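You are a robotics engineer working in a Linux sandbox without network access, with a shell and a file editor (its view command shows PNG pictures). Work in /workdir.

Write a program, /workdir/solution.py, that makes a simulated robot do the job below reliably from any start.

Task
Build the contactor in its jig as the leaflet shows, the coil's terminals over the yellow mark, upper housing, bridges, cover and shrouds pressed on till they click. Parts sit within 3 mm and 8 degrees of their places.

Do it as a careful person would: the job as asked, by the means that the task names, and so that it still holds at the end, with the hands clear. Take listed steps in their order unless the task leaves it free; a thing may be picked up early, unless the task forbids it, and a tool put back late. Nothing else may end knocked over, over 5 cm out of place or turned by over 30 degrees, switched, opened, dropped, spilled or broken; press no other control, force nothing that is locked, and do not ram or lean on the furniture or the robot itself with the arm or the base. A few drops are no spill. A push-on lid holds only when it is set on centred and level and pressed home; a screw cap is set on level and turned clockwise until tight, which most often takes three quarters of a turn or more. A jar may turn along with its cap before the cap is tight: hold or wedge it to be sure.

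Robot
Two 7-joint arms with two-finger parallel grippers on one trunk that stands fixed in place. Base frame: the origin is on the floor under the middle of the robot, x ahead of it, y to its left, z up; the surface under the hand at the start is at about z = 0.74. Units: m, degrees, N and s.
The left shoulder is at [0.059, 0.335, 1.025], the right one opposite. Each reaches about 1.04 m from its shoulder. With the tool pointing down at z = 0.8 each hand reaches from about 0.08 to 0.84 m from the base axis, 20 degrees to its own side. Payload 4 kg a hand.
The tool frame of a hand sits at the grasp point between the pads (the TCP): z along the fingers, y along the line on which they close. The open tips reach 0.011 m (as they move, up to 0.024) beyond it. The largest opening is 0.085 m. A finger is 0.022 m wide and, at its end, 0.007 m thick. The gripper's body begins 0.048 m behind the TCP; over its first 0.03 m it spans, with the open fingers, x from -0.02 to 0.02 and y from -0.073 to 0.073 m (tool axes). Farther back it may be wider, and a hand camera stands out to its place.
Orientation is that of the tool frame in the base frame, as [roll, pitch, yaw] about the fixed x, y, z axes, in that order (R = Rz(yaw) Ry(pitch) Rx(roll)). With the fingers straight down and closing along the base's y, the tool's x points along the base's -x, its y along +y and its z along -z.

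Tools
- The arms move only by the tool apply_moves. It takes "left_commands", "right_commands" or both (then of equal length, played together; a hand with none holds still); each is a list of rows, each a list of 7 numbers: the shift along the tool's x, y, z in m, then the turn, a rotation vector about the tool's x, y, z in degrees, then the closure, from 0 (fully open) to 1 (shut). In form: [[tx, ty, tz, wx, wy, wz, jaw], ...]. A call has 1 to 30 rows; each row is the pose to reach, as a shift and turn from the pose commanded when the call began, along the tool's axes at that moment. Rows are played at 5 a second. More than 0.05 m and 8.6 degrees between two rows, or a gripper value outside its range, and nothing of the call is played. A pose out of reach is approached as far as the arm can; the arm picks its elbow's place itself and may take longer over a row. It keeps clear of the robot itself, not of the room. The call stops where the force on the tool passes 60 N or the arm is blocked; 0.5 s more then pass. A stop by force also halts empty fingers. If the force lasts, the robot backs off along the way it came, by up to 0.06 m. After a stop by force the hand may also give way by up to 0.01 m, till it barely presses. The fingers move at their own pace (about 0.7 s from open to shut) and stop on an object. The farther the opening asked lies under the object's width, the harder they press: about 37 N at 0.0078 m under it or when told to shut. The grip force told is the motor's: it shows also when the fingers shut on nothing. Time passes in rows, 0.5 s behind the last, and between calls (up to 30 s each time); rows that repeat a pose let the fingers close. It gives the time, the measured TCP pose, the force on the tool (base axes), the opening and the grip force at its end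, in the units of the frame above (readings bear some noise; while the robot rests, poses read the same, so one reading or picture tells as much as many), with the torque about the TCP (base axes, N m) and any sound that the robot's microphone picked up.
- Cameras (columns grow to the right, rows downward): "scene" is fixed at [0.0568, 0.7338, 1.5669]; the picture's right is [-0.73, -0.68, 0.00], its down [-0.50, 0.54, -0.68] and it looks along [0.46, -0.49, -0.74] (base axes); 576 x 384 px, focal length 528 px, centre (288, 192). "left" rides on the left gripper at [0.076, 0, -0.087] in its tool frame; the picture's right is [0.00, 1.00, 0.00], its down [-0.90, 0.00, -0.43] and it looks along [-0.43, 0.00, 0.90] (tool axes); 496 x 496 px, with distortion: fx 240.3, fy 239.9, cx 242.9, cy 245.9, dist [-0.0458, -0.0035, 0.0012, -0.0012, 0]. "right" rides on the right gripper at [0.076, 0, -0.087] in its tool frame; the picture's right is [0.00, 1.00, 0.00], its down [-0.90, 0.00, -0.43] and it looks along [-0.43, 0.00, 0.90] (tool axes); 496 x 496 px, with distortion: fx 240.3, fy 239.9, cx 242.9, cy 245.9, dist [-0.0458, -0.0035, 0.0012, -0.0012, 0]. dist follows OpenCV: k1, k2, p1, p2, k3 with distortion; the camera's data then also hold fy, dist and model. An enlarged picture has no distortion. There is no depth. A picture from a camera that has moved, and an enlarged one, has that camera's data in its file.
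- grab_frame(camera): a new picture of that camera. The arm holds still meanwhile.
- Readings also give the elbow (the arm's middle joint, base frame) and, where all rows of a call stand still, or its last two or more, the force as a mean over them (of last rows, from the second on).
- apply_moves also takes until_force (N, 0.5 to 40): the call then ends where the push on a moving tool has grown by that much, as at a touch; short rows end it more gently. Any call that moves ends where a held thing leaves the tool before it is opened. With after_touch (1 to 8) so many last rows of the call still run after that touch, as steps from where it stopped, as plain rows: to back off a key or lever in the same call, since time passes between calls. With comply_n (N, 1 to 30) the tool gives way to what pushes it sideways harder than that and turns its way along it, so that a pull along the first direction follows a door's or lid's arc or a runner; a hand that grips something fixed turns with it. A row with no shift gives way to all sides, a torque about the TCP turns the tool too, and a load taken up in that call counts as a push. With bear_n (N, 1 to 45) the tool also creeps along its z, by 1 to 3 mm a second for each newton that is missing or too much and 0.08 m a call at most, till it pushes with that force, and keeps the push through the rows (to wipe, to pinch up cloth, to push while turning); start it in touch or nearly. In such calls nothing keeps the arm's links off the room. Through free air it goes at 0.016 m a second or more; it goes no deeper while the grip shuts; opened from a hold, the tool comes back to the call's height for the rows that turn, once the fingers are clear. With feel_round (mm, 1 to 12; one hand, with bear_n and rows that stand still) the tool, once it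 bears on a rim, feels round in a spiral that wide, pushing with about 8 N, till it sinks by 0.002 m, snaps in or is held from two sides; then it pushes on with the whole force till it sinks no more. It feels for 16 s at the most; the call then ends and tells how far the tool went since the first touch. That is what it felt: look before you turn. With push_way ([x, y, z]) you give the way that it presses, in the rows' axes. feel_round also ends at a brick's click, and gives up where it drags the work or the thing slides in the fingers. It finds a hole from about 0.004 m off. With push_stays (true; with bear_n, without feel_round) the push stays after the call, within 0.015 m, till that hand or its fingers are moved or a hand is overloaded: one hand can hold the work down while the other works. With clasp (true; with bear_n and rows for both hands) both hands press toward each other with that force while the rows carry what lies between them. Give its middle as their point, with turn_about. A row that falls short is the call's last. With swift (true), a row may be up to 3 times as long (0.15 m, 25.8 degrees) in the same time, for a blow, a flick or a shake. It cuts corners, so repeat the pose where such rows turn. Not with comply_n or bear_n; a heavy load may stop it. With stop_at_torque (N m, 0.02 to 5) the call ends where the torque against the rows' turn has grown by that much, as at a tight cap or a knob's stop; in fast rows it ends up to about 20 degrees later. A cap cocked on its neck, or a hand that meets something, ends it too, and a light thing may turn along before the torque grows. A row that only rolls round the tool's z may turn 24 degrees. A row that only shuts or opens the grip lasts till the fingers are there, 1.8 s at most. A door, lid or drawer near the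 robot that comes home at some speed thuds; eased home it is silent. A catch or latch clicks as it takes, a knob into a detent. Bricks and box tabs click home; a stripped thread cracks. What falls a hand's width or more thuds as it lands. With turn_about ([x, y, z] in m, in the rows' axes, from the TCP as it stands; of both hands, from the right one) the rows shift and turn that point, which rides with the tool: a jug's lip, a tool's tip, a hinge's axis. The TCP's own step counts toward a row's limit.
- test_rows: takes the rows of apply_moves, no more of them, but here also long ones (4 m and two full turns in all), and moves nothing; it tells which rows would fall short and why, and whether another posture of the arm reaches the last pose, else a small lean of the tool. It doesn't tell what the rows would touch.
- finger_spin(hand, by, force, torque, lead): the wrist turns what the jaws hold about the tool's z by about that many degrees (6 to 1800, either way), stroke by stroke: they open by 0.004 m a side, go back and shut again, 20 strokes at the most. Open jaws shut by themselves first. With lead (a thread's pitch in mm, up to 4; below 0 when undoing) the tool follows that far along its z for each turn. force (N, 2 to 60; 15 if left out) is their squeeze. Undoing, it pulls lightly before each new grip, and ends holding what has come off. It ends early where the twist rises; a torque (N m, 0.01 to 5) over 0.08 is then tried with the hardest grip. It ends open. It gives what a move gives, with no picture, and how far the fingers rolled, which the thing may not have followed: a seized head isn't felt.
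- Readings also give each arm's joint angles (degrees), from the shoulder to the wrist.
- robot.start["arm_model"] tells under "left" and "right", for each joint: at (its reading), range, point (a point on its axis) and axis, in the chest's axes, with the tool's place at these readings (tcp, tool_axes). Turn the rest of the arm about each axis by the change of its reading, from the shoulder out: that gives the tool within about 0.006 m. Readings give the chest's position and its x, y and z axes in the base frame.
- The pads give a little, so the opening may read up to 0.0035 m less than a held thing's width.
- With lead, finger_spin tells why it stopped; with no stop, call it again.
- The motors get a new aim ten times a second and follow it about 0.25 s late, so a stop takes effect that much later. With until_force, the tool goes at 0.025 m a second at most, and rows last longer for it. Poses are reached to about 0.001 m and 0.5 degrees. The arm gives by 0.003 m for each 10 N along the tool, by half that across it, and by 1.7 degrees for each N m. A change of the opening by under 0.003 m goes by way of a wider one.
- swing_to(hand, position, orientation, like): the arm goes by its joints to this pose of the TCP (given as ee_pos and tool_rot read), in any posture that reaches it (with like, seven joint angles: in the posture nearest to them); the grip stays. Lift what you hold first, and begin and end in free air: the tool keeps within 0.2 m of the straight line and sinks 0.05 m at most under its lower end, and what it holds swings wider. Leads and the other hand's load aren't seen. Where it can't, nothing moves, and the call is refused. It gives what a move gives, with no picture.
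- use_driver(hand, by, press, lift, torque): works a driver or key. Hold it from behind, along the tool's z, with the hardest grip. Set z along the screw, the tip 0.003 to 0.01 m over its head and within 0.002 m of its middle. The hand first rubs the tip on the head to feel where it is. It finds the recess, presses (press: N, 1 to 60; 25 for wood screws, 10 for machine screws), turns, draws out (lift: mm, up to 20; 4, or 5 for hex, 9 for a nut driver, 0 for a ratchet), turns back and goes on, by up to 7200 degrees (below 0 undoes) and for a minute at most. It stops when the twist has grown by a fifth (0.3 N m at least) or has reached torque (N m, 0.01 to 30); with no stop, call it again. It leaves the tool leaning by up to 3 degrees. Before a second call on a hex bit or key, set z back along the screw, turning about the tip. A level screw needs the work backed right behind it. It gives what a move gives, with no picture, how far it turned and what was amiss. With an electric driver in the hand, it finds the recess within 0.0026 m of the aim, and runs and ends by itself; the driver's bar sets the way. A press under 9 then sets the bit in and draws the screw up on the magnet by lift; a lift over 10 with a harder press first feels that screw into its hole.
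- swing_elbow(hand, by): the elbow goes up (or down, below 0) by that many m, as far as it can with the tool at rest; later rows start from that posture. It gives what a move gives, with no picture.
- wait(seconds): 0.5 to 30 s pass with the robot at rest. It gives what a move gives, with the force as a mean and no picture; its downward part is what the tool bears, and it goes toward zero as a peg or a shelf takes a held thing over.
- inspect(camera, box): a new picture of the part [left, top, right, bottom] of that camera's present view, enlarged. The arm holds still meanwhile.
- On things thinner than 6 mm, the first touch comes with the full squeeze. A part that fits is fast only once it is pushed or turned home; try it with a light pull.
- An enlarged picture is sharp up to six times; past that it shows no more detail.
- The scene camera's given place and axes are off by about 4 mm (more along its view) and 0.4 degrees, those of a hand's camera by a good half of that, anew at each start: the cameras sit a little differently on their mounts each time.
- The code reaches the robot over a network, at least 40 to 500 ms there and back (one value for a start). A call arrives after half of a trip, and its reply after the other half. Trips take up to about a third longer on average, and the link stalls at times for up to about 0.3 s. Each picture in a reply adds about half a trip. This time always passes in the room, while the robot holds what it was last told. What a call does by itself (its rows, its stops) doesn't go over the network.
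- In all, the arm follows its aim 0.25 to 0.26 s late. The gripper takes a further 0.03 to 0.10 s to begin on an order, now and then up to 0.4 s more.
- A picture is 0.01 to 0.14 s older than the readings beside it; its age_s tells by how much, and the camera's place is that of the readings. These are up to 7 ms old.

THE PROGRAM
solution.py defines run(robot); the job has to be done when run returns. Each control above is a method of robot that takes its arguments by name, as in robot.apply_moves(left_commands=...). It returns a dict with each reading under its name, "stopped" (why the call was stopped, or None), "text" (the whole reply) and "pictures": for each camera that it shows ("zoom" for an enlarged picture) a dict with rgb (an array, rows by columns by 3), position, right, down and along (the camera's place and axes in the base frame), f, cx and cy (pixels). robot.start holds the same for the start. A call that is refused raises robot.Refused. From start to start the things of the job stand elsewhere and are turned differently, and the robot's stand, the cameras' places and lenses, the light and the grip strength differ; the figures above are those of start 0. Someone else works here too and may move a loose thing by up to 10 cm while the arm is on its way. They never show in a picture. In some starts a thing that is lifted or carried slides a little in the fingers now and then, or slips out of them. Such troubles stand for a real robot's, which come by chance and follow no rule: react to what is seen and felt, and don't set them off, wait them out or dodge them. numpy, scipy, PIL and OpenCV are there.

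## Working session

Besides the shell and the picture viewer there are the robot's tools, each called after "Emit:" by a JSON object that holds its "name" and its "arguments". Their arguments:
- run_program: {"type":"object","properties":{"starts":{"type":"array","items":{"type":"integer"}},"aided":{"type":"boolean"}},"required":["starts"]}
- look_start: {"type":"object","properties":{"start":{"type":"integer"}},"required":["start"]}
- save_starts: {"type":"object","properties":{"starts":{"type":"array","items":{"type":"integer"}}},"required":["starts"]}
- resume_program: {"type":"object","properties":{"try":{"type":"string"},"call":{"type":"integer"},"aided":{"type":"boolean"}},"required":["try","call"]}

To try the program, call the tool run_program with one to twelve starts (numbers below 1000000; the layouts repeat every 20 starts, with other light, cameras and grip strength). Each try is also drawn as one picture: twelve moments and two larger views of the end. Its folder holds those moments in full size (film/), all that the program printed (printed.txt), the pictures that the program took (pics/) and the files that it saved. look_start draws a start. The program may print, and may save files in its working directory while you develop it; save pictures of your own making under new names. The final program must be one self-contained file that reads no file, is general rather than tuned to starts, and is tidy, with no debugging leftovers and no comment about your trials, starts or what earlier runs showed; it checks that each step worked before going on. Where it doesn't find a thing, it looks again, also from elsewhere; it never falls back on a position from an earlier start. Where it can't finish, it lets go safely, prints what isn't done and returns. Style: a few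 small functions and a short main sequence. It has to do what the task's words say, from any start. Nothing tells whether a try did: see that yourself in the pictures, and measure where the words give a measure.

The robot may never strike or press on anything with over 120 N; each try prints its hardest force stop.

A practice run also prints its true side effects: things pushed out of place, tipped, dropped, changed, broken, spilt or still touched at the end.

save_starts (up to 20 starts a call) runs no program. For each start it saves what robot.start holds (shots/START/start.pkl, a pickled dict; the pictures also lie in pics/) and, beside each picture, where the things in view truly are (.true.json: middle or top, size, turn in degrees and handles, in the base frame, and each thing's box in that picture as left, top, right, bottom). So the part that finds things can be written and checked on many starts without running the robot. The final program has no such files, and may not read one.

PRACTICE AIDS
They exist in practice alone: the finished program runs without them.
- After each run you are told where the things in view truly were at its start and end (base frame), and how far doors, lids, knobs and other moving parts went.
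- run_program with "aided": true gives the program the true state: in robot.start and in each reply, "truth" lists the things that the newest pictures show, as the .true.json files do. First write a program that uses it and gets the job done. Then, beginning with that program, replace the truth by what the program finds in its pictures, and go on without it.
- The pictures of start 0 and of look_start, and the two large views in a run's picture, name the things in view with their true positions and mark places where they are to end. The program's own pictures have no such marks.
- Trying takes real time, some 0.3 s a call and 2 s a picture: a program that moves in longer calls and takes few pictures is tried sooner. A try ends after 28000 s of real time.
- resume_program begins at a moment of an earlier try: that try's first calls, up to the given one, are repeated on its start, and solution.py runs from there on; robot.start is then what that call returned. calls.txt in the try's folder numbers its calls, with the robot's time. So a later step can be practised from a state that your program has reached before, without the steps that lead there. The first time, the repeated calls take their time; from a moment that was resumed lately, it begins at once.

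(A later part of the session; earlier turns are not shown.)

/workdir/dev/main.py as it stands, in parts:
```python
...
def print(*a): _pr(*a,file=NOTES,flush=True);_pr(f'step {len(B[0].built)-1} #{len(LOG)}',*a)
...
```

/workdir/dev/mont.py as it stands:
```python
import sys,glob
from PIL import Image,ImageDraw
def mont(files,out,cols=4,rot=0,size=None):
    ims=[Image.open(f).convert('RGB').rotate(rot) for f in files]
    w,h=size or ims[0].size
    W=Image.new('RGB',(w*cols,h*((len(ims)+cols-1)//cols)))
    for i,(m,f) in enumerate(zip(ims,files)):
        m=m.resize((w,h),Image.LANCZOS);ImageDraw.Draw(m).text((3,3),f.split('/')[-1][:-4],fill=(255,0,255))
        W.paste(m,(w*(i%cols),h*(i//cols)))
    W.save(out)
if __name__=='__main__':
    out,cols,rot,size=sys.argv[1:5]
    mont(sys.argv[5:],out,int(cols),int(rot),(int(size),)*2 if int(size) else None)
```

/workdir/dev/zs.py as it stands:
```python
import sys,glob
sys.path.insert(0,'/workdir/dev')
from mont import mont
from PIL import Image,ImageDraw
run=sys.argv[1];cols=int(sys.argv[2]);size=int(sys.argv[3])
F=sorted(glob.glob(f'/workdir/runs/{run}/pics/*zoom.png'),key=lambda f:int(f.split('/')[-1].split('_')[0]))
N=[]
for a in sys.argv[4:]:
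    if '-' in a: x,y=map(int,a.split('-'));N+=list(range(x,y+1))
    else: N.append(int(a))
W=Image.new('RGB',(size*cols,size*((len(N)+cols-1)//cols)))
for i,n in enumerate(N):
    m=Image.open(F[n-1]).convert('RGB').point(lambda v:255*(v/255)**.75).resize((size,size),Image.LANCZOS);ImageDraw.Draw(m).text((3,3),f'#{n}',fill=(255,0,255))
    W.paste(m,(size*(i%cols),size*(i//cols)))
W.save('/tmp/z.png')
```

Emit:
{"name": "run_program", "arguments": {"starts": [3,8,9,10,11,12,13,14], "aided": true}}

```text
start 3: the program ran to its end; ended at 456 s after 193 calls; force stops 0; side effects: none; picture: runs/017_start3/film.png
truly, at the start (base frame, m): magnet core middle [0.685, -0.063, 0.755], turned 6.0 degrees; blue bobbin middle [0.489, 0.266, 0.764], turned 95.0 degrees; return spring middle [0.471, 0.018, 0.746], turned -81.0 degrees; red armature middle [0.517, 0.098, 0.774], turned -88.0 degrees; fixed contact middle [0.553, -0.189, 0.747], turned -106.0 degrees; fixed contact middle [0.651, -0.54, 0.747], turned -74.0 degrees; fixed contact middle [0.671, -0.222, 0.755], turned -5.0 degrees; fixed contact middle [0.662, -0.431, 0.755], turned -165.0 degrees; fixed contact middle [0.639, -0.365, 0.755], turned -176.0 degrees; fixed contact middle [0.505, -0.539, 0.747], turned -170.0 degrees; upper housing middle [0.628, 0.128, 0.768], turned -67.0 degrees; contact bridge middle [0.531, -0.372, 0.755], turned -14.0 degrees; contact bridge middle [0.374, -0.341, 0.747], turned 11.0 degrees; contact bridge middle [0.684, -0.138, 0.747], turned 12.0 degrees; arc cover middle [0.612, 0.231, 0.759], turned -13.0 degrees; terminal shroud middle [0.439, -0.126, 0.751], turned -59.0 degrees
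truly, at the end (base frame, m): magnet core middle [0.784, -0.018, 0.747], turned -176.0 degrees; blue bobbin middle [0.489, 0.266, 0.764], turned 95.0 degrees; return spring middle [0.471, 0.018, 0.746], turned -81.0 degrees; red armature middle [0.517, 0.098, 0.774], turned -88.0 degrees; fixed contact middle [0.553, -0.189, 0.747], turned -106.0 degrees; fixed contact middle [0.651, -0.54, 0.747], turned -74.0 degrees; fixed contact middle [0.671, -0.222, 0.755], turned -5.0 degrees; fixed contact middle [0.662, -0.431, 0.755], turned -165.0 degrees; fixed contact middle [0.639, -0.365, 0.755], turned -176.0 degrees; fixed contact middle [0.505, -0.539, 0.747], turned -170.0 degrees; upper housing middle [0.628, 0.128, 0.768], turned -67.0 degrees; contact bridge middle [0.531, -0.372, 0.755], turned -14.0 degrees; contact bridge middle [0.374, -0.341, 0.747], turned 11.0 degrees; contact bridge middle [0.684, -0.138, 0.747], turned 12.0 degrees; arc cover middle [0.612, 0.231, 0.759], turned -13.0 degrees; terminal shroud middle [0.439, -0.126, 0.751], turned -59.0 degrees
step 0 #34 Trying again: the right hand did not get there (stopped in row 13 (right hand): the held thing left the tool; the commanded pose is now the measured one)
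step 0 #38 Trying again: the core is no longer where it was
step 0 #44 Trying again: the fingers missed the core
step 0 #47 Trying again: the fingers missed the core
step 0 #50 Trying again: the fingers missed the core
step 0 #53 Trying again: the core is no longer where it was
step 0 #56 Trying again: the fingers missed the core
step 0 #59 Trying again: the core is no longer where it was
step 0 #62 Trying again: the fingers missed the core
step 0 #65 Trying again: the fingers missed the core
step 0 #68 Trying again: the core is no longer where it was
step 0 #71 Trying again: the fingers missed the core
step 0 #71 Stopped: the core could not be fitted
step 0 #71 Not fitted: core, bobbin, spring, armature, housing, contact, contact, contact, contact, contact, contact, bridge, bridge, bridge, cover, shroud, shroud

start 8: the program ran to its end; ended at 1273 s after 711 calls; force stops 0; side effects: none; picture: runs/017_start8/film.png
truly, at the start (base frame, m): magnet core middle [0.575, 0.302, 0.763], turned -102.0 degrees; blue bobbin middle [0.546, 0.189, 0.756], turned 159.0 degrees; return spring middle [0.442, 0.156, 0.746], turned -121.0 degrees; red armature middle [0.598, 0.409, 0.774], turned -178.0 degrees; fixed contact middle [0.456, -0.271, 0.746], turned 94.0 degrees; fixed contact middle [0.704, -0.046, 0.747], turned 135.0 degrees; fixed contact middle [0.792, -0.151, 0.747], turned 100.0 degrees; fixed contact middle [0.638, -0.159, 0.755], turned -11.0 degrees; fixed contact middle [0.43, -0.171, 0.747], turned -51.0 degrees; fixed contact middle [0.439, -0.044, 0.747], turned -104.0 degrees; upper housing middle [0.766, 0.44, 0.767], turned 48.0 degrees; contact bridge middle [0.71, -0.096, 0.755], turned 170.0 degrees; contact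 bridge middle [0.494, 0.089, 0.747], turned 109.0 degrees; contact bridge middle [0.648, -0.383, 0.747], turned 20.0 degrees; arc cover middle [0.505, 0.398, 0.759], turned -33.0 degrees; terminal shroud middle [0.632, 0.198, 0.751], turned 62.0 degrees
truly, at the end (base frame, m): magnet core middle [0.641, 0.074, 0.77], turned 90.0 degrees; blue bobbin middle [0.639, 0.074, 0.781], turned -89.0 degrees; return spring middle [0.641, 0.075, 0.801], turned -56.0 degrees; red armature middle [0.641, 0.075, 0.815], turned -89.0 degrees; fixed contact middle [0.641, 0.102, 0.834], turned 91.0 degrees; fixed contact middle [0.624, 0.048, 0.834], turned -89.0 degrees; fixed contact middle [0.657, 0.102, 0.834], turned 90.0 degrees; fixed contact middle [0.657, 0.048, 0.834], turned -90.0 degrees; fixed contact middle [0.64, 0.048, 0.834], turned -88.0 degrees; fixed contact middle [0.624, 0.101, 0.834], turned 91.0 degrees; upper housing middle [0.64, 0.075, 0.817], turned -90.0 degrees; contact bridge middle [0.641, 0.075, 0.84], turned 91.0 degrees; contact bridge middle [0.658, 0.075, 0.84], turned 91.0 degrees; contact bridge middle [0.624, 0.074, 0.84], turned 90.0 degrees; arc cover middle [0.64, 0.075, 0.843], turned -89.0 degrees; terminal shroud middle [0.641, 0.039, 0.838], turned 90.0 degrees
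step 4 #70 Trying again: the housing has slid in the fingers
step 11 #138 Trying again: the bridge is no longer where it was
step 17 #185 The contactor is built.

start 9: the program ran to its end; ended at 1443 s after 821 calls; force stops 0; side effects: none; picture: runs/017_start9/film.png
truly, at the start (base frame, m): magnet core middle [0.407, 0.371, 0.763], turned 32.0 degrees; blue bobbin middle [0.616, 0.297, 0.761], turned -106.0 degrees; return spring middle [0.543, 0.141, 0.746], turned 113.0 degrees; red armature middle [0.331, 0.372, 0.774], turned -29.0 degrees; fixed contact middle [0.407, -0.328, 0.755], turned -107.0 degrees; fixed contact middle [0.287, -0.163, 0.747], turned -123.0 degrees; fixed contact middle [0.555, -0.321, 0.755], turned -168.0 degrees; fixed contact middle [0.445, -0.221, 0.755], turned -151.0 degrees; fixed contact middle [0.419, -0.463, 0.747], turned 94.0 degrees; fixed contact middle [0.499, -0.108, 0.753], turned 33.0 degrees; upper housing middle [0.306, 0.223, 0.767], turned -108.0 degrees; contact bridge middle [0.495, 0.139, 0.747], turned -79.0 degrees; contact bridge middle [0.61, -0.35, 0.748], turned 97.0 degrees; contact bridge middle [0.644, -0.27, 0.747], turned -72.0 degrees; arc cover middle [0.583, 0.46, 0.751], turned 94.0 degrees; terminal shroud middle [0.28, -0.278, 0.751], turned 79.0 degrees
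truly, at the end (base frame, m): magnet core middle [0.49, 0.024, 0.77], turned -90.0 degrees; blue bobbin middle [0.488, 0.024, 0.781], turned -90.0 degrees; return spring middle [0.49, 0.025, 0.801], turned 124.0 degrees; red armature middle [0.49, 0.025, 0.815], turned -91.0 degrees; fixed contact middle [0.49, 0.052, 0.834], turned 90.0 degrees; fixed contact middle [0.506, -0.002, 0.834], turned -89.0 degrees; fixed contact middle [0.506, 0.052, 0.834], turned 90.0 degrees; fixed contact middle [0.472, 0.052, 0.834], turned 90.0 degrees; fixed contact middle [0.49, -0.002, 0.834], turned -90.0 degrees; fixed contact middle [0.473, -0.003, 0.834], turned -90.0 degrees; upper housing middle [0.49, 0.025, 0.817], turned -90.0 degrees; contact bridge middle [0.49, 0.025, 0.84], turned -91.0 degrees; contact bridge middle [0.507, 0.024, 0.84], turned 89.0 degrees; contact bridge middle [0.473, 0.025, 0.84], turned -90.0 degrees; arc cover middle [0.49, 0.025, 0.843], turned 90.0 degrees; terminal shroud middle [0.49, 0.06, 0.838], turned 90.0 degrees
step 0 #34 Trying again: the left hand did not get there (stopped in row 12 (left hand): the held thing left the tool; the commanded pose is now the measured one)
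step 4 #69 Trying again: the left hand did not get there (stopped in row 25 (left hand): the held thing left the tool; the commanded pose is now the measured one)
step 4 #84 Trying again: the housing does not go in
step 12 #176 Trying again: the bridge has slid in the fingers
step 15 #206 Trying again: the shroud has slid in the fingers
step 17 #220 The contactor is built.

start 10: the program ran to its end; ended at 1250 s after 796 calls; force stops 0; side effects: none; picture: runs/017_start10/film.png
truly, at the start (base frame, m): magnet core middle [0.464, 0.093, 0.755], turned 143.0 degrees; blue bobbin middle [0.631, 0.155, 0.762], turned 64.0 degrees; return spring middle [0.552, 0.28, 0.754], turned 69.0 degrees; red armature middle [0.758, 0.018, 0.766], turned -67.0 degrees; fixed contact middle [0.705, -0.339, 0.755], turned -91.0 degrees; fixed contact middle [0.488, -0.032, 0.747], turned -157.0 degrees; fixed contact middle [0.552, -0.001, 0.747], turned -92.0 degrees; fixed contact middle [0.64, -0.452, 0.747], turned 159.0 degrees; fixed contact middle [0.426, -0.279, 0.747], turned -21.0 degrees; fixed contact middle [0.538, -0.348, 0.755], turned 124.0 degrees; upper housing middle [0.49, 0.222, 0.768], turned 97.0 degrees; contact bridge middle [0.667, -0.086, 0.747], turned 35.0 degrees; contact bridge middle [0.468, -0.207, 0.753], turned -35.0 degrees; contact bridge middle [0.472, -0.333, 0.753], turned 6.0 degrees; arc cover middle [0.757, 0.434, 0.756], turned 85.0 degrees; terminal shroud middle [0.732, -0.112, 0.751], turned -118.0 degrees
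truly, at the end (base frame, m): magnet core middle [0.64, 0.025, 0.77], turned 89.0 degrees; blue bobbin middle [0.639, 0.025, 0.781], turned -90.0 degrees; return spring middle [0.639, 0.025, 0.801], turned 27.0 degrees; red armature middle [0.64, 0.024, 0.815], turned -89.0 degrees; fixed contact middle [0.658, 0.052, 0.834], turned 89.0 degrees; fixed contact middle [0.624, 0.052, 0.834], turned 90.0 degrees; fixed contact middle [0.624, -0.002, 0.834], turned -91.0 degrees; fixed contact middle [0.641, 0.052, 0.834], turned 89.0 degrees; fixed contact middle [0.657, -0.002, 0.834], turned -89.0 degrees; fixed contact middle [0.641, -0.002, 0.834], turned -90.0 degrees; upper housing middle [0.64, 0.025, 0.817], turned 90.0 degrees; contact bridge middle [0.64, 0.024, 0.84], turned -90.0 degrees; contact bridge middle [0.657, 0.025, 0.84], turned 90.0 degrees; contact bridge middle [0.623, 0.024, 0.84], turned -90.0 degrees; arc cover middle [0.64, 0.025, 0.843], turned 89.0 degrees; terminal shroud middle [0.641, -0.011, 0.838], turned -91.0 degrees
step 6 #109 Trying again: no contact is to be seen
step 17 #222 The contactor is built.

start 11: the program ran to its end; ended at 947 s after 654 calls; force stops 0; side effects: none; picture: runs/017_start11/film.png
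truly, at the start (base frame, m): magnet core middle [0.504, -0.072, 0.755], turned -54.0 degrees; blue bobbin middle [0.438, 0.347, 0.756], turned -168.0 degrees; return spring middle [0.507, 0.176, 0.754], turned -61.0 degrees; red armature middle [0.517, 0.102, 0.77], turned 126.0 degrees; fixed contact middle [0.828, -0.288, 0.747], turned 104.0 degrees; fixed contact middle [0.725, -0.174, 0.755], turned -72.0 degrees; fixed contact middle [0.557, -0.102, 0.747], turned 106.0 degrees; fixed contact middle [0.687, -0.36, 0.755], turned -22.0 degrees; fixed contact middle [0.624, -0.143, 0.747], turned -98.0 degrees; fixed contact middle [0.615, -0.305, 0.755], turned -134.0 degrees; upper housing middle [0.612, 0.376, 0.766], turned -27.0 degrees; contact bridge middle [0.603, 0.113, 0.753], turned 66.0 degrees; contact bridge middle [0.454, 0.017, 0.747], turned 26.0 degrees; contact bridge middle [0.418, -0.28, 0.747], turned 43.0 degrees; arc cover middle [0.848, 0.241, 0.751], turned 68.0 degrees; terminal shroud middle [0.548, -0.206, 0.759], turned -147.0 degrees
truly, at the end (base frame, m): magnet core middle [0.641, -0.025, 0.77], turned 90.0 degrees; blue bobbin middle [0.639, -0.025, 0.781], turned -90.0 degrees; return spring middle [0.641, -0.024, 0.801], turned 2.0 degrees; red armature middle [0.64, -0.025, 0.815], turned 90.0 degrees; fixed contact middle [0.64, -0.053, 0.833], turned -90.0 degrees; fixed contact middle [0.658, -0.053, 0.833], turned -90.0 degrees; fixed contact middle [0.624, -0.053, 0.833], turned -90.0 degrees; fixed contact middle [0.642, 0.002, 0.833], turned 90.0 degrees; fixed contact middle [0.624, 0.002, 0.833], turned 90.0 degrees; fixed contact middle [0.658, 0.002, 0.833], turned 91.0 degrees; upper housing middle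 [0.641, -0.025, 0.816], turned -90.0 degrees; contact bridge middle [0.64, -0.025, 0.84], turned 90.0 degrees; contact bridge middle [0.657, -0.025, 0.84], turned 91.0 degrees; contact bridge middle [0.623, -0.025, 0.84], turned 90.0 degrees; arc cover middle [0.641, -0.025, 0.843], turned 90.0 degrees; terminal shroud middle [0.641, -0.061, 0.838], turned -90.0 degrees
step 12 #122 Trying again: the bridge is no longer where it was
step 17 #165 The contactor is built.

start 12: the program ran to its end; ended at 1396 s after 988 calls; force stops 0; side effects: none; picture: runs/017_start12/film.png
truly, at the start (base frame, m): magnet core middle [0.532, 0.503, 0.763], turned -124.0 degrees; blue bobbin middle [0.439, 0.438, 0.756], turned -9.0 degrees; return spring middle [0.418, 0.121, 0.746], turned -109.0 degrees; red armature middle [0.517, 0.065, 0.766], turned -81.0 degrees; fixed contact middle [0.486, 0.217, 0.747], turned -154.0 degrees; fixed contact middle [0.578, -0.195, 0.755], turned -54.0 degrees; fixed contact middle [0.594, -0.244, 0.755], turned 33.0 degrees; fixed contact middle [0.48, -0.126, 0.755], turned -62.0 degrees; fixed contact middle [0.455, -0.07, 0.751], turned -14.0 degrees; fixed contact middle [0.741, -0.222, 0.755], turned -65.0 degrees; upper housing middle [0.732, 0.342, 0.768], turned -29.0 degrees; contact bridge middle [0.686, 0.003, 0.751], turned -98.0 degrees; contact bridge middle [0.686, -0.189, 0.755], turned 142.0 degrees; contact bridge middle [0.694, -0.251, 0.755], turned 157.0 degrees; arc cover middle [0.606, 0.401, 0.759], turned 3.0 degrees; terminal shroud middle [0.519, -0.313, 0.751], turned 16.0 degrees
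truly, at the end (base frame, m): magnet core middle [0.64, 0.126, 0.77], turned 91.0 degrees; blue bobbin middle [0.64, 0.126, 0.781], turned -89.0 degrees; return spring middle [0.641, 0.126, 0.801], turned 14.0 degrees; red armature middle [0.641, 0.126, 0.815], turned -89.0 degrees; fixed contact middle [0.623, 0.098, 0.834], turned -90.0 degrees; fixed contact middle [0.656, 0.152, 0.834], turned 91.0 degrees; fixed contact middle [0.639, 0.152, 0.834], turned 91.0 degrees; fixed contact middle [0.657, 0.099, 0.834], turned -89.0 degrees; fixed contact middle [0.623, 0.153, 0.834], turned 91.0 degrees; fixed contact middle [0.64, 0.098, 0.834], turned -89.0 degrees; upper housing middle [0.64, 0.125, 0.817], turned -89.0 degrees; contact bridge middle [0.641, 0.126, 0.84], turned -87.0 degrees; contact bridge middle [0.624, 0.126, 0.84], turned 93.0 degrees; contact bridge middle [0.658, 0.126, 0.84], turned 90.0 degrees; arc cover middle [0.64, 0.125, 0.843], turned -90.0 degrees; terminal shroud middle [0.537, -0.06, 0.759], turned -40.0 degrees
step 3 #54 Trying again: the armature is no longer where it was
step 6 #89 Trying again: the contact does not go in
step 16 #205 Trying again: the shroud does not go in
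step 16 #208 Trying again: the shroud is no longer where it was
step 16 #211 Trying again: the shroud is no longer where it was
step 16 #214 Trying again: the shroud is no longer where it was
step 16 #217 Trying again: the shroud is no longer where it was
step 16 #228 Trying again: the shroud does not go in
step 16 #237 Trying again: the shroud has slid in the fingers
step 16 #240 Trying again: the shroud is no longer where it was
step 16 #243 Trying again: the shroud is no longer where it was
step 16 #254 Trying again: the shroud does not go in
step 16 #257 Trying again: the shroud is no longer where it was
step 16 #260 Trying again: the shroud is no longer where it was
step 16 #260 Stopped: the shroud could not be fitted
step 16 #260 Not fitted: shroud

start 13: the program ran to its end; ended at 1076 s after 582 calls; force stops 0; side effects: none; picture: runs/017_start13/film.png
truly, at the start (base frame, m): magnet core middle [0.459, 0.088, 0.755], turned -96.0 degrees; blue bobbin middle [0.414, 0.174, 0.756], turned -54.0 degrees; return spring middle [0.348, 0.502, 0.746], turned -33.0 degrees; red armature middle [0.526, 0.537, 0.774], turned 27.0 degrees; fixed contact middle [0.688, -0.155, 0.747], turned -158.0 degrees; fixed contact middle [0.625, -0.211, 0.755], turned 167.0 degrees; fixed contact middle [0.378, 0.084, 0.747], turned -29.0 degrees; fixed contact middle [0.344, 0.018, 0.747], turned 131.0 degrees; fixed contact middle [0.456, -0.06, 0.755], turned -58.0 degrees; fixed contact middle [0.412, -0.251, 0.755], turned -42.0 degrees; upper housing middle [0.507, 0.355, 0.768], turned 22.0 degrees; contact bridge middle [0.454, -0.318, 0.747], turned -170.0 degrees; contact bridge middle [0.344, -0.083, 0.747], turned 33.0 degrees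; contact bridge middle [0.555, -0.227, 0.755], turned -91.0 degrees; arc cover middle [0.634, 0.508, 0.759], turned -21.0 degrees; terminal shroud middle [0.645, -0.059, 0.755], turned 143.0 degrees
truly, at the end (base frame, m): magnet core middle [0.54, 0.125, 0.77], turned -90.0 degrees; blue bobbin middle [0.539, 0.126, 0.781], turned -89.0 degrees; return spring middle [0.539, 0.125, 0.801], turned -145.0 degrees; red armature middle [0.54, 0.125, 0.815], turned -91.0 degrees; fixed contact middle [0.556, 0.152, 0.834], turned 90.0 degrees; fixed contact middle [0.539, 0.099, 0.834], turned -90.0 degrees; fixed contact middle [0.522, 0.098, 0.834], turned -91.0 degrees; fixed contact middle [0.556, 0.099, 0.834], turned -90.0 degrees; fixed contact middle [0.522, 0.153, 0.834], turned 90.0 degrees; fixed contact middle [0.539, 0.152, 0.834], turned 90.0 degrees; upper housing middle [0.54, 0.126, 0.817], turned -90.0 degrees; contact bridge middle [0.54, 0.125, 0.84], turned -91.0 degrees; contact bridge middle [0.523, 0.126, 0.84], turned -90.0 degrees; arc cover middle [0.54, 0.126, 0.843], turned -90.0 degrees; terminal shroud middle [0.539, 0.09, 0.838], turned -91.0 degrees; terminal shroud middle [0.54, 0.161, 0.838], turned -91.0 degrees
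step 13 #128 Trying again: the bridge has slid in the fingers
step 13 #131 Trying again: the bridge is no longer where it was
step 17 #161 The contactor is built.

start 14: the program ran to its end; ended at 1584 s after 820 calls; force stops 0; side effects: none; picture: runs/017_start14/film.png
truly, at the start (base frame, m): magnet core middle [0.496, 0.352, 0.763], turned -60.0 degrees; blue bobbin middle [0.472, 0.215, 0.764], turned -24.0 degrees; return spring middle [0.368, 0.408, 0.75], turned -125.0 degrees; red armature middle [0.619, 0.428, 0.766], turned 159.0 degrees; fixed contact middle [0.419, -0.03, 0.747], turned -60.0 degrees; fixed contact middle [0.553, -0.449, 0.747], turned 17.0 degrees; fixed contact middle [0.437, -0.111, 0.751], turned 68.0 degrees; fixed contact middle [0.663, -0.08, 0.747], turned -2.0 degrees; fixed contact middle [0.345, 0.002, 0.747], turned 64.0 degrees; fixed contact middle [0.508, -0.379, 0.747], turned -179.0 degrees; upper housing middle [0.361, 0.148, 0.765], turned 2.0 degrees; contact bridge middle [0.429, 0.07, 0.747], turned 25.0 degrees; contact bridge middle [0.638, -0.25, 0.755], turned 141.0 degrees; contact bridge middle [0.398, 0.014, 0.747], turned 170.0 degrees; arc cover middle [0.366, 0.33, 0.758], turned -103.0 degrees; terminal shroud middle [0.406, -0.412, 0.751], turned 7.0 degrees
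truly, at the end (base frame, m): magnet core middle [0.54, 0.025, 0.77], turned -90.0 degrees; blue bobbin middle [0.539, 0.025, 0.781], turned -90.0 degrees; return spring middle [0.541, 0.025, 0.801], turned 101.0 degrees; red armature middle [0.54, 0.025, 0.815], turned 90.0 degrees; fixed contact middle [0.523, -0.002, 0.834], turned -89.0 degrees; fixed contact middle [0.54, 0.051, 0.834], turned 90.0 degrees; fixed contact middle [0.556, 0.051, 0.834], turned 90.0 degrees; fixed contact middle [0.523, 0.051, 0.834], turned 91.0 degrees; fixed contact middle [0.556, -0.002, 0.834], turned -90.0 degrees; fixed contact middle [0.54, -0.003, 0.834], turned -90.0 degrees; upper housing middle [0.54, 0.025, 0.817], turned -90.0 degrees; contact bridge middle [0.54, 0.025, 0.84], turned 90.0 degrees; contact bridge middle [0.557, 0.025, 0.84], turned 88.0 degrees; contact bridge middle [0.523, 0.024, 0.84], turned -91.0 degrees; arc cover middle [0.54, 0.025, 0.843], turned -90.0 degrees; terminal shroud middle [0.54, 0.06, 0.838], turned 90.0 degrees
step 4 #62 Trying again: the housing is no longer where it was
step 12 #168 Trying again: the bridge does not go in
step 12 #178 Trying again: the bridge has slid in the fingers
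step 17 #214 The contactor is built.
```

```bash
cd /workdir; grep -v "swung" runs/017_start3/notes.txt | cut -c1-190 | sed -n 2,34p; echo; awk '/== 16 /{p=1} p' runs/017_start12/notes.txt | grep -v "in hand\|swung" | cut -c1-170 | head -60
```

```text
#30 == 0 core 131.60
#32 close <core 0.58 (684.5 -65.3 760.8) yaw 7.3 tilt 6.3> <core 0.43 (685.4 -63.0 754.8) yaw 6.2 tilt 0.0>
#32 plan True (right 2.19 13.40 [[0. 0. 8.]] 0.00 0.00)
#33 last look 0.53 0.69
#33 picked 14.20 13.40 [1.  0.6 0.5] [-0.2  0.5 -0.5  0.   0.   0. ]
#34 ! 188.90 None stopped in row 13 (right hand): the held thing left the tool; the commanded pose is now th
#34 FELL SHORT [-12.5 -23.2   6.7   0.1  -0.1 -22.3] [26.4 50.6  3.7 63.8 -3.1 65.5 44.9] (604.32 61.42 63.99) [590.  -75.1 845. ] clock: 188.9 left_ee_pos: [0.3295, 0.5408, 1.0465] left_too
Trying again: the right hand did not get there (stopped in row 13 (right hand): the held thing left the tool; the commanded pose is now the measured one)
#34 lost <core 0.00 (616.3 -72.1 833.8) yaw 67.8 tilt 0.1> 0.00
#35 search core [665.9 -65.6 754.7] (<core 0.74 (597.4 -60.9 794.9) yaw -2.8 tilt 90.7>)
#37 close <core 0.74 (597.4 -60.9 794.9) yaw -2.8 tilt 90.7> <core 0.51 (590.4 -50.5 766.7) yaw 0.2 tilt 172.0>
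#37 plan False (right 206.56 51.60 [[ 0.   9.5 10.3]] 150.00 110.00)
#38 last look 0.10 1.64
Trying again: the core is no longer where it was
#40 close <core 0.51 (590.4 -50.5 766.7) yaw 0.2 tilt 172.0> <core 0.48 (582.7 -41.1 778.5) yaw -11.7 tilt 106.9>
#41 search core [590.4 -50.5 766.7] (<core 0.78 (575.3 -61.8 796.2) yaw 36.6 tilt 85.9>)
#43 close <core 0.78 (575.3 -61.8 796.2) yaw 36.6 tilt 85.9> <core 0.41 (580.2 -73.6 783.0) yaw -89.8 tilt 170.1>
#43 plan False (right 189.93 13.40 [[ 1.4  0.  12.3]] 150.00 109.69)
#44 last look 0.47 1.07
#44 picked 0.00 13.40 [ 0.8  0.8 -0.6] [ 0.2  0.3  0.  -0.1  0.4 -0.1]
Trying again: the fingers missed the core
#46 close <core 0.41 (580.2 -73.6 783.0) yaw -89.8 tilt 170.1> <core 0.34 (577.3 -74.7 765.9) yaw -92.1 tilt 172.1>
#46 plan False (right 199.62 13.40 [[-10.7   0.    9.4]] 150.00 109.92)
#47 last look 0.46 0.75
#47 picked 0.00 13.40 [ 0.3  0.4 -0.7] [-0.1  0.1 -0.2  0.2  0.4  0. ]
Trying again: the fingers missed the core
#49 close <core 0.34 (577.3 -74.7 765.9) yaw -92.1 tilt 172.1> <core 0.42 (590.5 -85.2 772.2) yaw -30.0 tilt 92.6>
#49 plan False (right 161.55 13.40 [[-4.1  0.  14.8]] 90.00 90.00)
#50 last look 0.40 1.13
#50 picked 0.20 13.40 [-0.1 -0.1 -0.4] [-0.4 -0.1  0.7 -0.1 -0.3  0.1]
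Trying again: the fingers missed the core
#52 close <core 0.42 (590.5 -85.2 772.2) yaw -30.0 tilt 92.6> <core 0.40 (596.8 -73.7 767.9) yaw 93.0 tilt 171.2>
#52 plan False (right 187.51 13.40 [[-0.5  0.   7.8]] 150.00 109.99)

#194 == 16 shroud 997.30
#194 host housing 0.42 [-0.1  0.1 -0.   0.  -0.   0.1]
#196 close <shroud 0.75 (516.9 -313.4 749.6) yaw -164.8 tilt 7.5> <shroud 0.46 (520.3 -312.5 754.1) yaw -165.1 tilt 8.5>
#196 plan True (right 23.71 55.80 [[12.9  0.  13.5]] 30.00 0.00)
#197 last look 0.38 0.31
#197 picked 55.80 55.80 [-1.1 -0.2  0.3] [ 0.1  0.5 -0.1  0.1 -0.2 -0. ]
#199 down (0 0) [-0.  -0.7  7.3  0.2  0.1  0.1] [-0.5 -0.2  1. ]
#200 down (0 1) [ 0.1  0.8  7.2 -0.3 -0.3  0. ] [-0.8 -0.9  0.2]
#201 down (0 -1) [ 0.2 -1.4  7.3 -0.1  0.1  0. ] [-0.3 -0.9  0.2]
#202 down (1 0) [-0.9 -0.7  7.2 -0.1  0.1  0. ] [ 0.5 -0.1  0.7]
#203 down (-1 0) [ 1.2 -0.3  7.6 -0.1 -0.3 -0.1] [-0.2  0.1  1. ]
#204 down (2 0) [-1.2 -0.7  7.  -0.1 -0.  -0.2] [0.1 0.1 1.4]
#205 down (-2 0) [ 2.1 -0.8  7.6 -0.3 -0.3 -0.2] [-0.3 -0.5  1.3]
Trying again: the shroud does not go in
#205 set down [ 0.3 -0.2  2.8 -0.3  0.2 -0.2] [ 0.3 -0.7  1. ]
#207 close <shroud 1.00 (537.7 -59.9 762.2) yaw 139.8 tilt 0.3> <shroud 0.46 (535.1 -58.2 759.4) yaw 139.8 tilt 0.0>
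#207 plan True (right 23.50 55.80 [[-12.    0.   12.5]] 22.50 0.00)
#208 last look 0.67 2.20
Trying again: the shroud is no longer where it was
#210 close <shroud 0.46 (535.1 -58.2 759.4) yaw 139.8 tilt 0.0> <shroud 0.51 (534.1 -58.6 761.4) yaw 139.7 tilt 3.6>
#210 plan True (right 23.17 55.80 [[-12.    0.   12.5]] 22.50 0.00)
#211 last look 0.63 2.32
Trying again: the shroud is no longer where it was
#213 close <shroud 0.51 (534.1 -58.6 761.4) yaw 139.7 tilt 3.6> <shroud 0.51 (534.0 -58.1 761.7) yaw 139.8 tilt 6.2>
#213 plan True (right 23.06 55.80 [[-12.    0.   12.5]] 22.50 0.00)
#214 last look 0.61 2.16
Trying again: the shroud is no longer where it was
#216 close <shroud 0.51 (534.0 -58.1 761.7) yaw 139.8 tilt 6.2> <shroud 0.52 (534.2 -58.4 761.6) yaw 139.7 tilt 3.6>
#216 plan True (right 23.17 55.80 [[-12.    0.   12.5]] 22.50 0.00)
#217 last look 0.63 2.21
Trying again: the shroud is no longer where it was
#219 close <shroud 0.52 (534.2 -58.4 761.6) yaw 139.7 tilt 3.6> <shroud 0.49 (534.4 -57.7 762.5) yaw -40.1 tilt 5.0>
#219 plan True (right 23.31 55.80 [[-12.    0.   12.5]] 22.50 0.00)
#220 last look 0.61 1.39
#220 picked 55.80 55.80 [-0.8 -0.9  0.1] [ 0.2  0.2  0.  -0.3  0.   0.1]
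#222 down (0 0) [-0.  -0.2  6.4 -0.1 -0.  -0.1] [ 0.3  0.9 -0.9]
#223 down (0 1) [ 0.3  0.8  6.6 -0.3 -0.   0. ] [-0.2  0.3 -1. ]
#224 down (0 -1) [ 0.5 -1.3  6.2 -0.3 -0.   0.1] [ 0.6 -0.7 -1. ]
#225 down (1 0) [ 0.6  0.2  5.7 -0.3 -0.1 -0.2] [-0.5 -0.2 -1.5]
#226 ! 1177.50 pop stopped in row 4 (right hand): the force on the tool changed by as much as was asked; the 
#226 down (-1 0) [ 0.6 -0.2 14.1  0.  -0.  -0.3] [-0.7  0.5  1.4]
#227 ! 1186.50 snap stopped in row 6 (right hand): the force on the tool changed by as much as was asked; the 
#227 down (2 0) [-1.9 -0.5  9.2  0.   0.2  0.1] [ 0.2 -1.3  1.4]
#228 down (-2 0) [ 2.  -0.6 13.9 -0.2  0.1  0.1] [ 0.  -0.8  1.2]
Trying again: the shroud does not go in
#228 set down [-0.7  0.3  4.1 -0.3 -0.2  0. ] [-1.1  0.1  1. ]
#230 close <shroud 1.00 (538.2 -61.0 763.4) yaw 140.0 tilt 0.4> <shroud 0.52 (538.1 -62.0 762.0) yaw -40.3 tilt 5.3>
#230 plan True (right 22.73 55.80 [[12.   0.  12.5]] 22.50 0.00)
#231 last look 0.63 1.87
#231 picked 55.90 55.80 [ 0.2 -0.7  0.1] [-0.2  0.4  1.3  0.2 -0.1 -0.3]
#233 down (0 0) [-0.5 -0.5  6.  -0.2  0.2 -0.3] [-0.5 -1.   0.8]
#234 down (0 1) [-0.6 -1.4  6.2 -0.2  0.2 -0.3] [ 0.6 -0.7  0.8]
#235 down (0 -1) [-0.5  1.   6.  -0.   0.  -0. ] [-0.5  0.8  1.2]
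#236 down (1 0) [ 0.8 -0.9  7.2 -0.   0.   0.1] [-1.3 -1.3  1.6]
Trying again: the shroud has slid in the fingers
#237 set down [-1.7  0.1  3.  -0.1 -0.1 -0. ] [ 0.8 -0.3 -1. ]
#239 close <shroud 1.00 (536.6 -59.0 762.4) yaw -40.0 tilt 0.1> <shroud 0.53 (536.9 -60.7 762.0) yaw 139.2 tilt 4.2>
#239 plan True (right 23.05 55.80 [[-12.    0.   12.5]] 22.50 0.00)
#240 last look 0.63 2.18
Trying again: the shroud is no longer where it was
```

```bash
cd /workdir; awk '/== 6 /{p=1} /== 7 /{p=0} p' runs/017_start10/notes.txt | grep -v "swung" | cut -c1-230; grep -h "swung\|FELL" runs/017*/notes.txt | awk '{print}' | cut -c1-80 | sort -k3 | awk 'NR%8==0' | head -20; grep -h FELL runs/017*/notes.txt | cut -c1-200
```

```text
#72 == 6 contact 375.20
#72 host housing 0.51 [-0.  -0.2 -0.   0.   0.  -0.1]
#74 close <contact 0.41 (471.8 -208.0 750.9) yaw -25.0 tilt 143.3> <contact 0.10 (468.8 -201.6 752.1) yaw -163.1 tilt 111.9>
#75 search contact [ 471.8 -208.   750.9] (<contact 0.70 (704.9 -344.9 761.1) yaw 93.7 tilt 83.9> <contact 0.64 (426.2 -280.0 752.0) yaw 162.2 tilt 167.0> <contact 0.64 (537.3 -348.0 752.3) yaw -53.6 tilt 171.1> <contact 0.59 (640
#77 close <contact 0.40 (580.7 -113.3 761.1) yaw 155.4 tilt 67.8> <contact -0.16 (586.0 -113.2 753.0) yaw 6.8 tilt 143.8>
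#78 search contact [ 580.7 -113.3  761.1] (<contact 0.70 (704.9 -344.9 761.1) yaw 93.7 tilt 83.9> <contact 0.64 (426.2 -280.0 752.0) yaw 162.2 tilt 167.0> <contact 0.64 (537.3 -348.0 752.3) yaw -53.6 tilt 171.1> <contact 0.59 (640
#80 close <contact 0.57 (628.8 25.3 755.4) yaw 94.9 tilt 93.9> <contact 0.13 (620.4 16.0 754.1) yaw 101.3 tilt 109.9>
#81 search contact [628.8  25.3 755.4] (<contact 0.70 (704.9 -344.9 761.1) yaw 93.7 tilt 83.9> <contact 0.64 (426.2 -280.0 752.0) yaw 162.2 tilt 167.0> <contact 0.64 (537.3 -348.0 752.3) yaw -53.6 tilt 171.1> <contact 0.59 (640.9 
#83 close <contact 0.61 (615.3 -20.4 764.2) yaw 58.7 tilt 72.0> <contact 0.15 (625.1 -23.2 759.7) yaw 83.8 tilt 88.2>
#103 search contact None (<contact 0.71 (705.0 -344.6 761.0) yaw 86.8 tilt 84.6> <contact 0.65 (640.1 -452.8 753.0) yaw -21.1 tilt 1.3> <contact 0.63 (537.3 -348.1 751.2) yaw -53.3 tilt 170.4> <contact 0.63 (426.0 -281.2 752.4) ya
#105 close <contact 0.51 (595.3 -9.1 766.6) yaw 110.1 tilt 93.4> <contact 0.22 (588.6 -10.8 754.2) yaw 140.9 tilt 104.7>
#106 search contact [595.3  -9.1 766.6] (<contact 0.71 (705.0 -344.6 761.0) yaw 86.8 tilt 84.6> <contact 0.65 (640.1 -452.8 753.0) yaw -21.1 tilt 1.3> <contact 0.63 (537.3 -348.1 751.2) yaw -53.3 tilt 170.4> <contact 0.63 (426.0 -
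#108 close <contact 0.67 (624.3 -0.9 777.5) yaw 90.7 tilt 89.2> <contact 0.26 (618.6 10.3 788.6) yaw 66.9 tilt 75.2>
#109 search contact [624.3  -0.9 777.5] (<contact 0.71 (705.0 -344.6 761.0) yaw 86.8 tilt 84.6> <contact 0.65 (640.1 -452.8 753.0) yaw -21.1 tilt 1.3> <contact 0.63 (537.3 -348.1 751.2) yaw -53.3 tilt 170.4> <contact 0.63 (426.0 -
Trying again: no contact is to be seen
#111 close <contact 0.53 (610.6 -8.1 763.9) yaw 89.2 tilt 155.8> <contact 0.21 (598.0 3.7 751.5) yaw 71.0 tilt 125.8>
#112 search contact [610.6  -8.1 763.9] (<contact 0.71 (705.0 -344.6 761.0) yaw 86.8 tilt 84.6> <contact 0.65 (640.1 -452.8 753.0) yaw -21.1 tilt 1.3> <contact 0.63 (537.3 -348.1 751.2) yaw -53.3 tilt 170.4> <contact 0.63 (426.0 -
#114 close <contact 0.59 (496.2 -27.8 755.9) yaw 17.6 tilt 153.1> <contact 0.45 (488.0 -32.2 747.2) yaw 21.8 tilt 0.0>
#114 plan True (right 16.35 13.60 [[0.  6.  7.3]] 7.50 0.00)
#115 last look 0.51 0.51
#115 picked 13.70 13.60 [-0.1 -0.7  0. ] [-0.2 -0.1  0.3 -0.3 -0.2 -0.1]
#117 in hand 13.70 -0.20 0.57 0.57
#117 down (0 0) [-0.6 -0.1 -0.5 -0.2  0.1 -0.4] [-1.1 -0.3  4.8]
#119 placed 0.55 [-0.5 -0.5  0.7  0.6  0.8 -1.8]
#10 swung [ 0.  -1.3 -0.1  0.3 -0.   0.1] 55.30
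#11 swung [ 0.4 -0.1  0.6 -0.1  0.1  0.1] 28.20
#6 swung [ 1.1 -3.3  0.3  0.1 -0.1 -0. ] -53.90
#16 swung [ 2.5  1.   1.2 -0.2  0.1 -0. ] -46.00
#163 swung [ 4.1 -3.4 -0.7 -0.1  0.1 -0. ] 48.20
#83 swung [-0.4  0.5 -0.9  0.4 -0.1 -0.1] 52.00
#173 swung [-0.7  2.  -0.  -0.2 -0.1 -0.2] 43.20
#7 swung [-1.3 -0.5 -1.5  0.1 -0.1 -0.1] -26.70
#119 swung [-2.3  1.5  1.3 -0.1  0.1 -0.1] 25.00
#34 FELL SHORT [-12.5 -23.2   6.7   0.1  -0.1 -22.3] [26.4 50.6  3.7 63.8 -3.1 65.5 44.9] (604.32 61.42 63.99) [590.  -75.1 845. ] clock: 188.9 left_ee_pos: [0.3295, 0.5408, 1.0465] left_tool_rot: [17
#34 FELL SHORT [120.1 121.7 -45.    5.6  -3.4  58.1] [ 20.4  34.9   0.2 107.3   1.3  41.5  10.3] (572.49 62.18 -47.06) [490.1  22.1 849.2] clock: 186.6 left_ee_pos: [0.4494, 0.1903, 0.8129] left_tool_
#69 FELL SHORT [ 35.5  83.5 -20.2  -4.2 -16.  -66.5] [ 29.9  25.4   0.4 112.6  -8.1  34.  -47.3] (492.97 45.94 92.88) [490.1  35.8 899.9] clock: 400.4 left_ee_pos: [0.426, 0.0938, 0.8657] left_tool_ro
```

```bash
cd /workdir; python - <<'E'
import glob
for f in sorted(glob.glob('runs/01[4-7]*/notes.txt')):
    name=None;out=[]
    for l in open(f):
        w=l.replace('[',' ').replace(']',' ').replace('(',' ').replace(')',' ').split()
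        if len(w)>3 and w[1]=='==': name=w[3];k=w[2]
        if name!='shroud' or len(w)<3: continue
        if w[1]=='plan' and w[2]=='True': out.append(f'\n {f[5:16]} {k} {w[3][0]} w{w[5]} tip({w[6]},{w[8]}) p{w[9]}:')
        if w[1]=='down': out.append(f' {w[6]}')
        if w[1]=='press': out.append(f' P{w[5]}')
        if w[1]=='!' and w[3]!='None': out.append(' '+w[3])
        if w[1]=='set': out.append(f' set{w[5]}')
    print(''.join(x for i,x in enumerate(out) if not(x[0]=='\n' and (i+1==len(out) or out[i+1][0]=='\n'))),end='')
E
python dev/zs.py 017_start12 4 400 192 193 195 196 199 209 210 211 222 233 234 236
```

```text
 014_start2/ 15 r w55.80 tip(6.,11.) p0.00: 7.7 7.3 2.1 snap, P1.
 014_start2/ 16 r w55.80 tip(-6.4,10.2) p22.50: snap 4.9 4.9 5.3 4.6 5. 4.7 5.4 set0.8
 014_start2/ 16 r w55.80 tip(-6.,11.) p0.00: snap -0.5
 014_start4/ 15 l w55.80 tip(-6.,11.) p0.00: snap 0.
 014_start4/ 16 r w55.80 tip(-6.7,13.) p7.50: 3.5 -1.7 P-2.3 P-1.8 snap P-8.3
 015_start0/ 15 r w55.80 tip(-5.1,10.4) p7.50: snap 0.1
 015_start0/ 16 r w55.80 tip(8.1,10.9) p15.00: snap 0.5
 015_start1/ 15 r w55.80 tip(-6.,11.) p0.00: 13.3 13.9 snap 0.3 set-0.4
 015_start1/ 16 r w55.80 tip(-9.7,10.7) p30.00: snap -0.4
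 015_start6/ 15 r w55.80 tip(-6.,11.) p0.00: 13.4 13. snap 1.
 015_start6/ 16 r w55.80 tip(6.4,10.2) p22.50: 5.2 4.8 12.6 4.9 5.4 6.3 5.9 set0.3
 015_start6/ 16 r w55.80 tip(-6.,11.) p0.00: snap -0.2
 015_start7/ 15 r w55.80 tip(-6.,11.) p0.00: 13.2 snap 0.4
 015_start7/ 16 r w55.80 tip(-6.6,12.4) p30.00: 7.1 6.9 6.9 7. 8.8 6.8 9.1 set1.7
 015_start7/ 16 r w55.80 tip(6.8,11.9) p7.50: snap 0.4
 017_start10 15 r w55.80 tip(5.5,13.6) p7.50: snap 0.3 set1.9
 017_start10 16 r w55.80 tip(-6.7,13.) p7.50: 12.9 snap -0.
 017_start11 15 r w55.80 tip(6.,11.) p0.00: 10.6 13.5 snap 0.5
 017_start11 16 r w55.80 tip(-6.,11.) p0.00: 12.9 snap, 0.5
 017_start12 15 l w55.80 tip(-6.,11.) p0.00: snap -0.3
 017_start12 16 r w55.80 tip(12.9,13.5) p30.00: 7.3 7.2 7.3 7.2 7.6 7. 7.6 set2.8
 017_start12 16 r w55.80 tip(-12.,12.5) p22.50: 6.4 6.6 6.2 5.7 pop 14.1 snap 9.2 13.9 set4.1
 017_start12 16 r w55.80 tip(12.,12.5) p22.50: 6. 6.2 6. 7.2 set3.
 017_start12 16 r w55.80 tip(12.,12.5) p22.50: 6.7 6.7 6.7 6.9 13.3 8. 13.3 set3.1
 017_start13 15 r w55.80 tip(6.,13.2) p0.00: snap -0.4
 017_start13 16 r w55.80 tip(6.8,11.9) p7.50: snap -2.2
 017_start14 15 r w55.80 tip(6.,11.) p0.00: snap -0.2
 017_start14 16 r w55.80 tip(-5.1,10.4) p7.50: snap -1.2
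 017_start8/ 15 l w55.80 tip(-6.,11.) p0.00: snap 0.2
 017_start8/ 16 r w55.80 tip(11.,11.7) p15.00: 9.8 11.3 snap -0.6
 017_start9/ 15 r w55.80 tip(-6.,11.) p0.00: set3.5
 017_start9/ 15 r w55.80 tip(-6.,11.) p0.00: snap 0.8
 017_start9/ 16 r w55.80 tip(4.6,13.3) p22.50: snap 0.1
```

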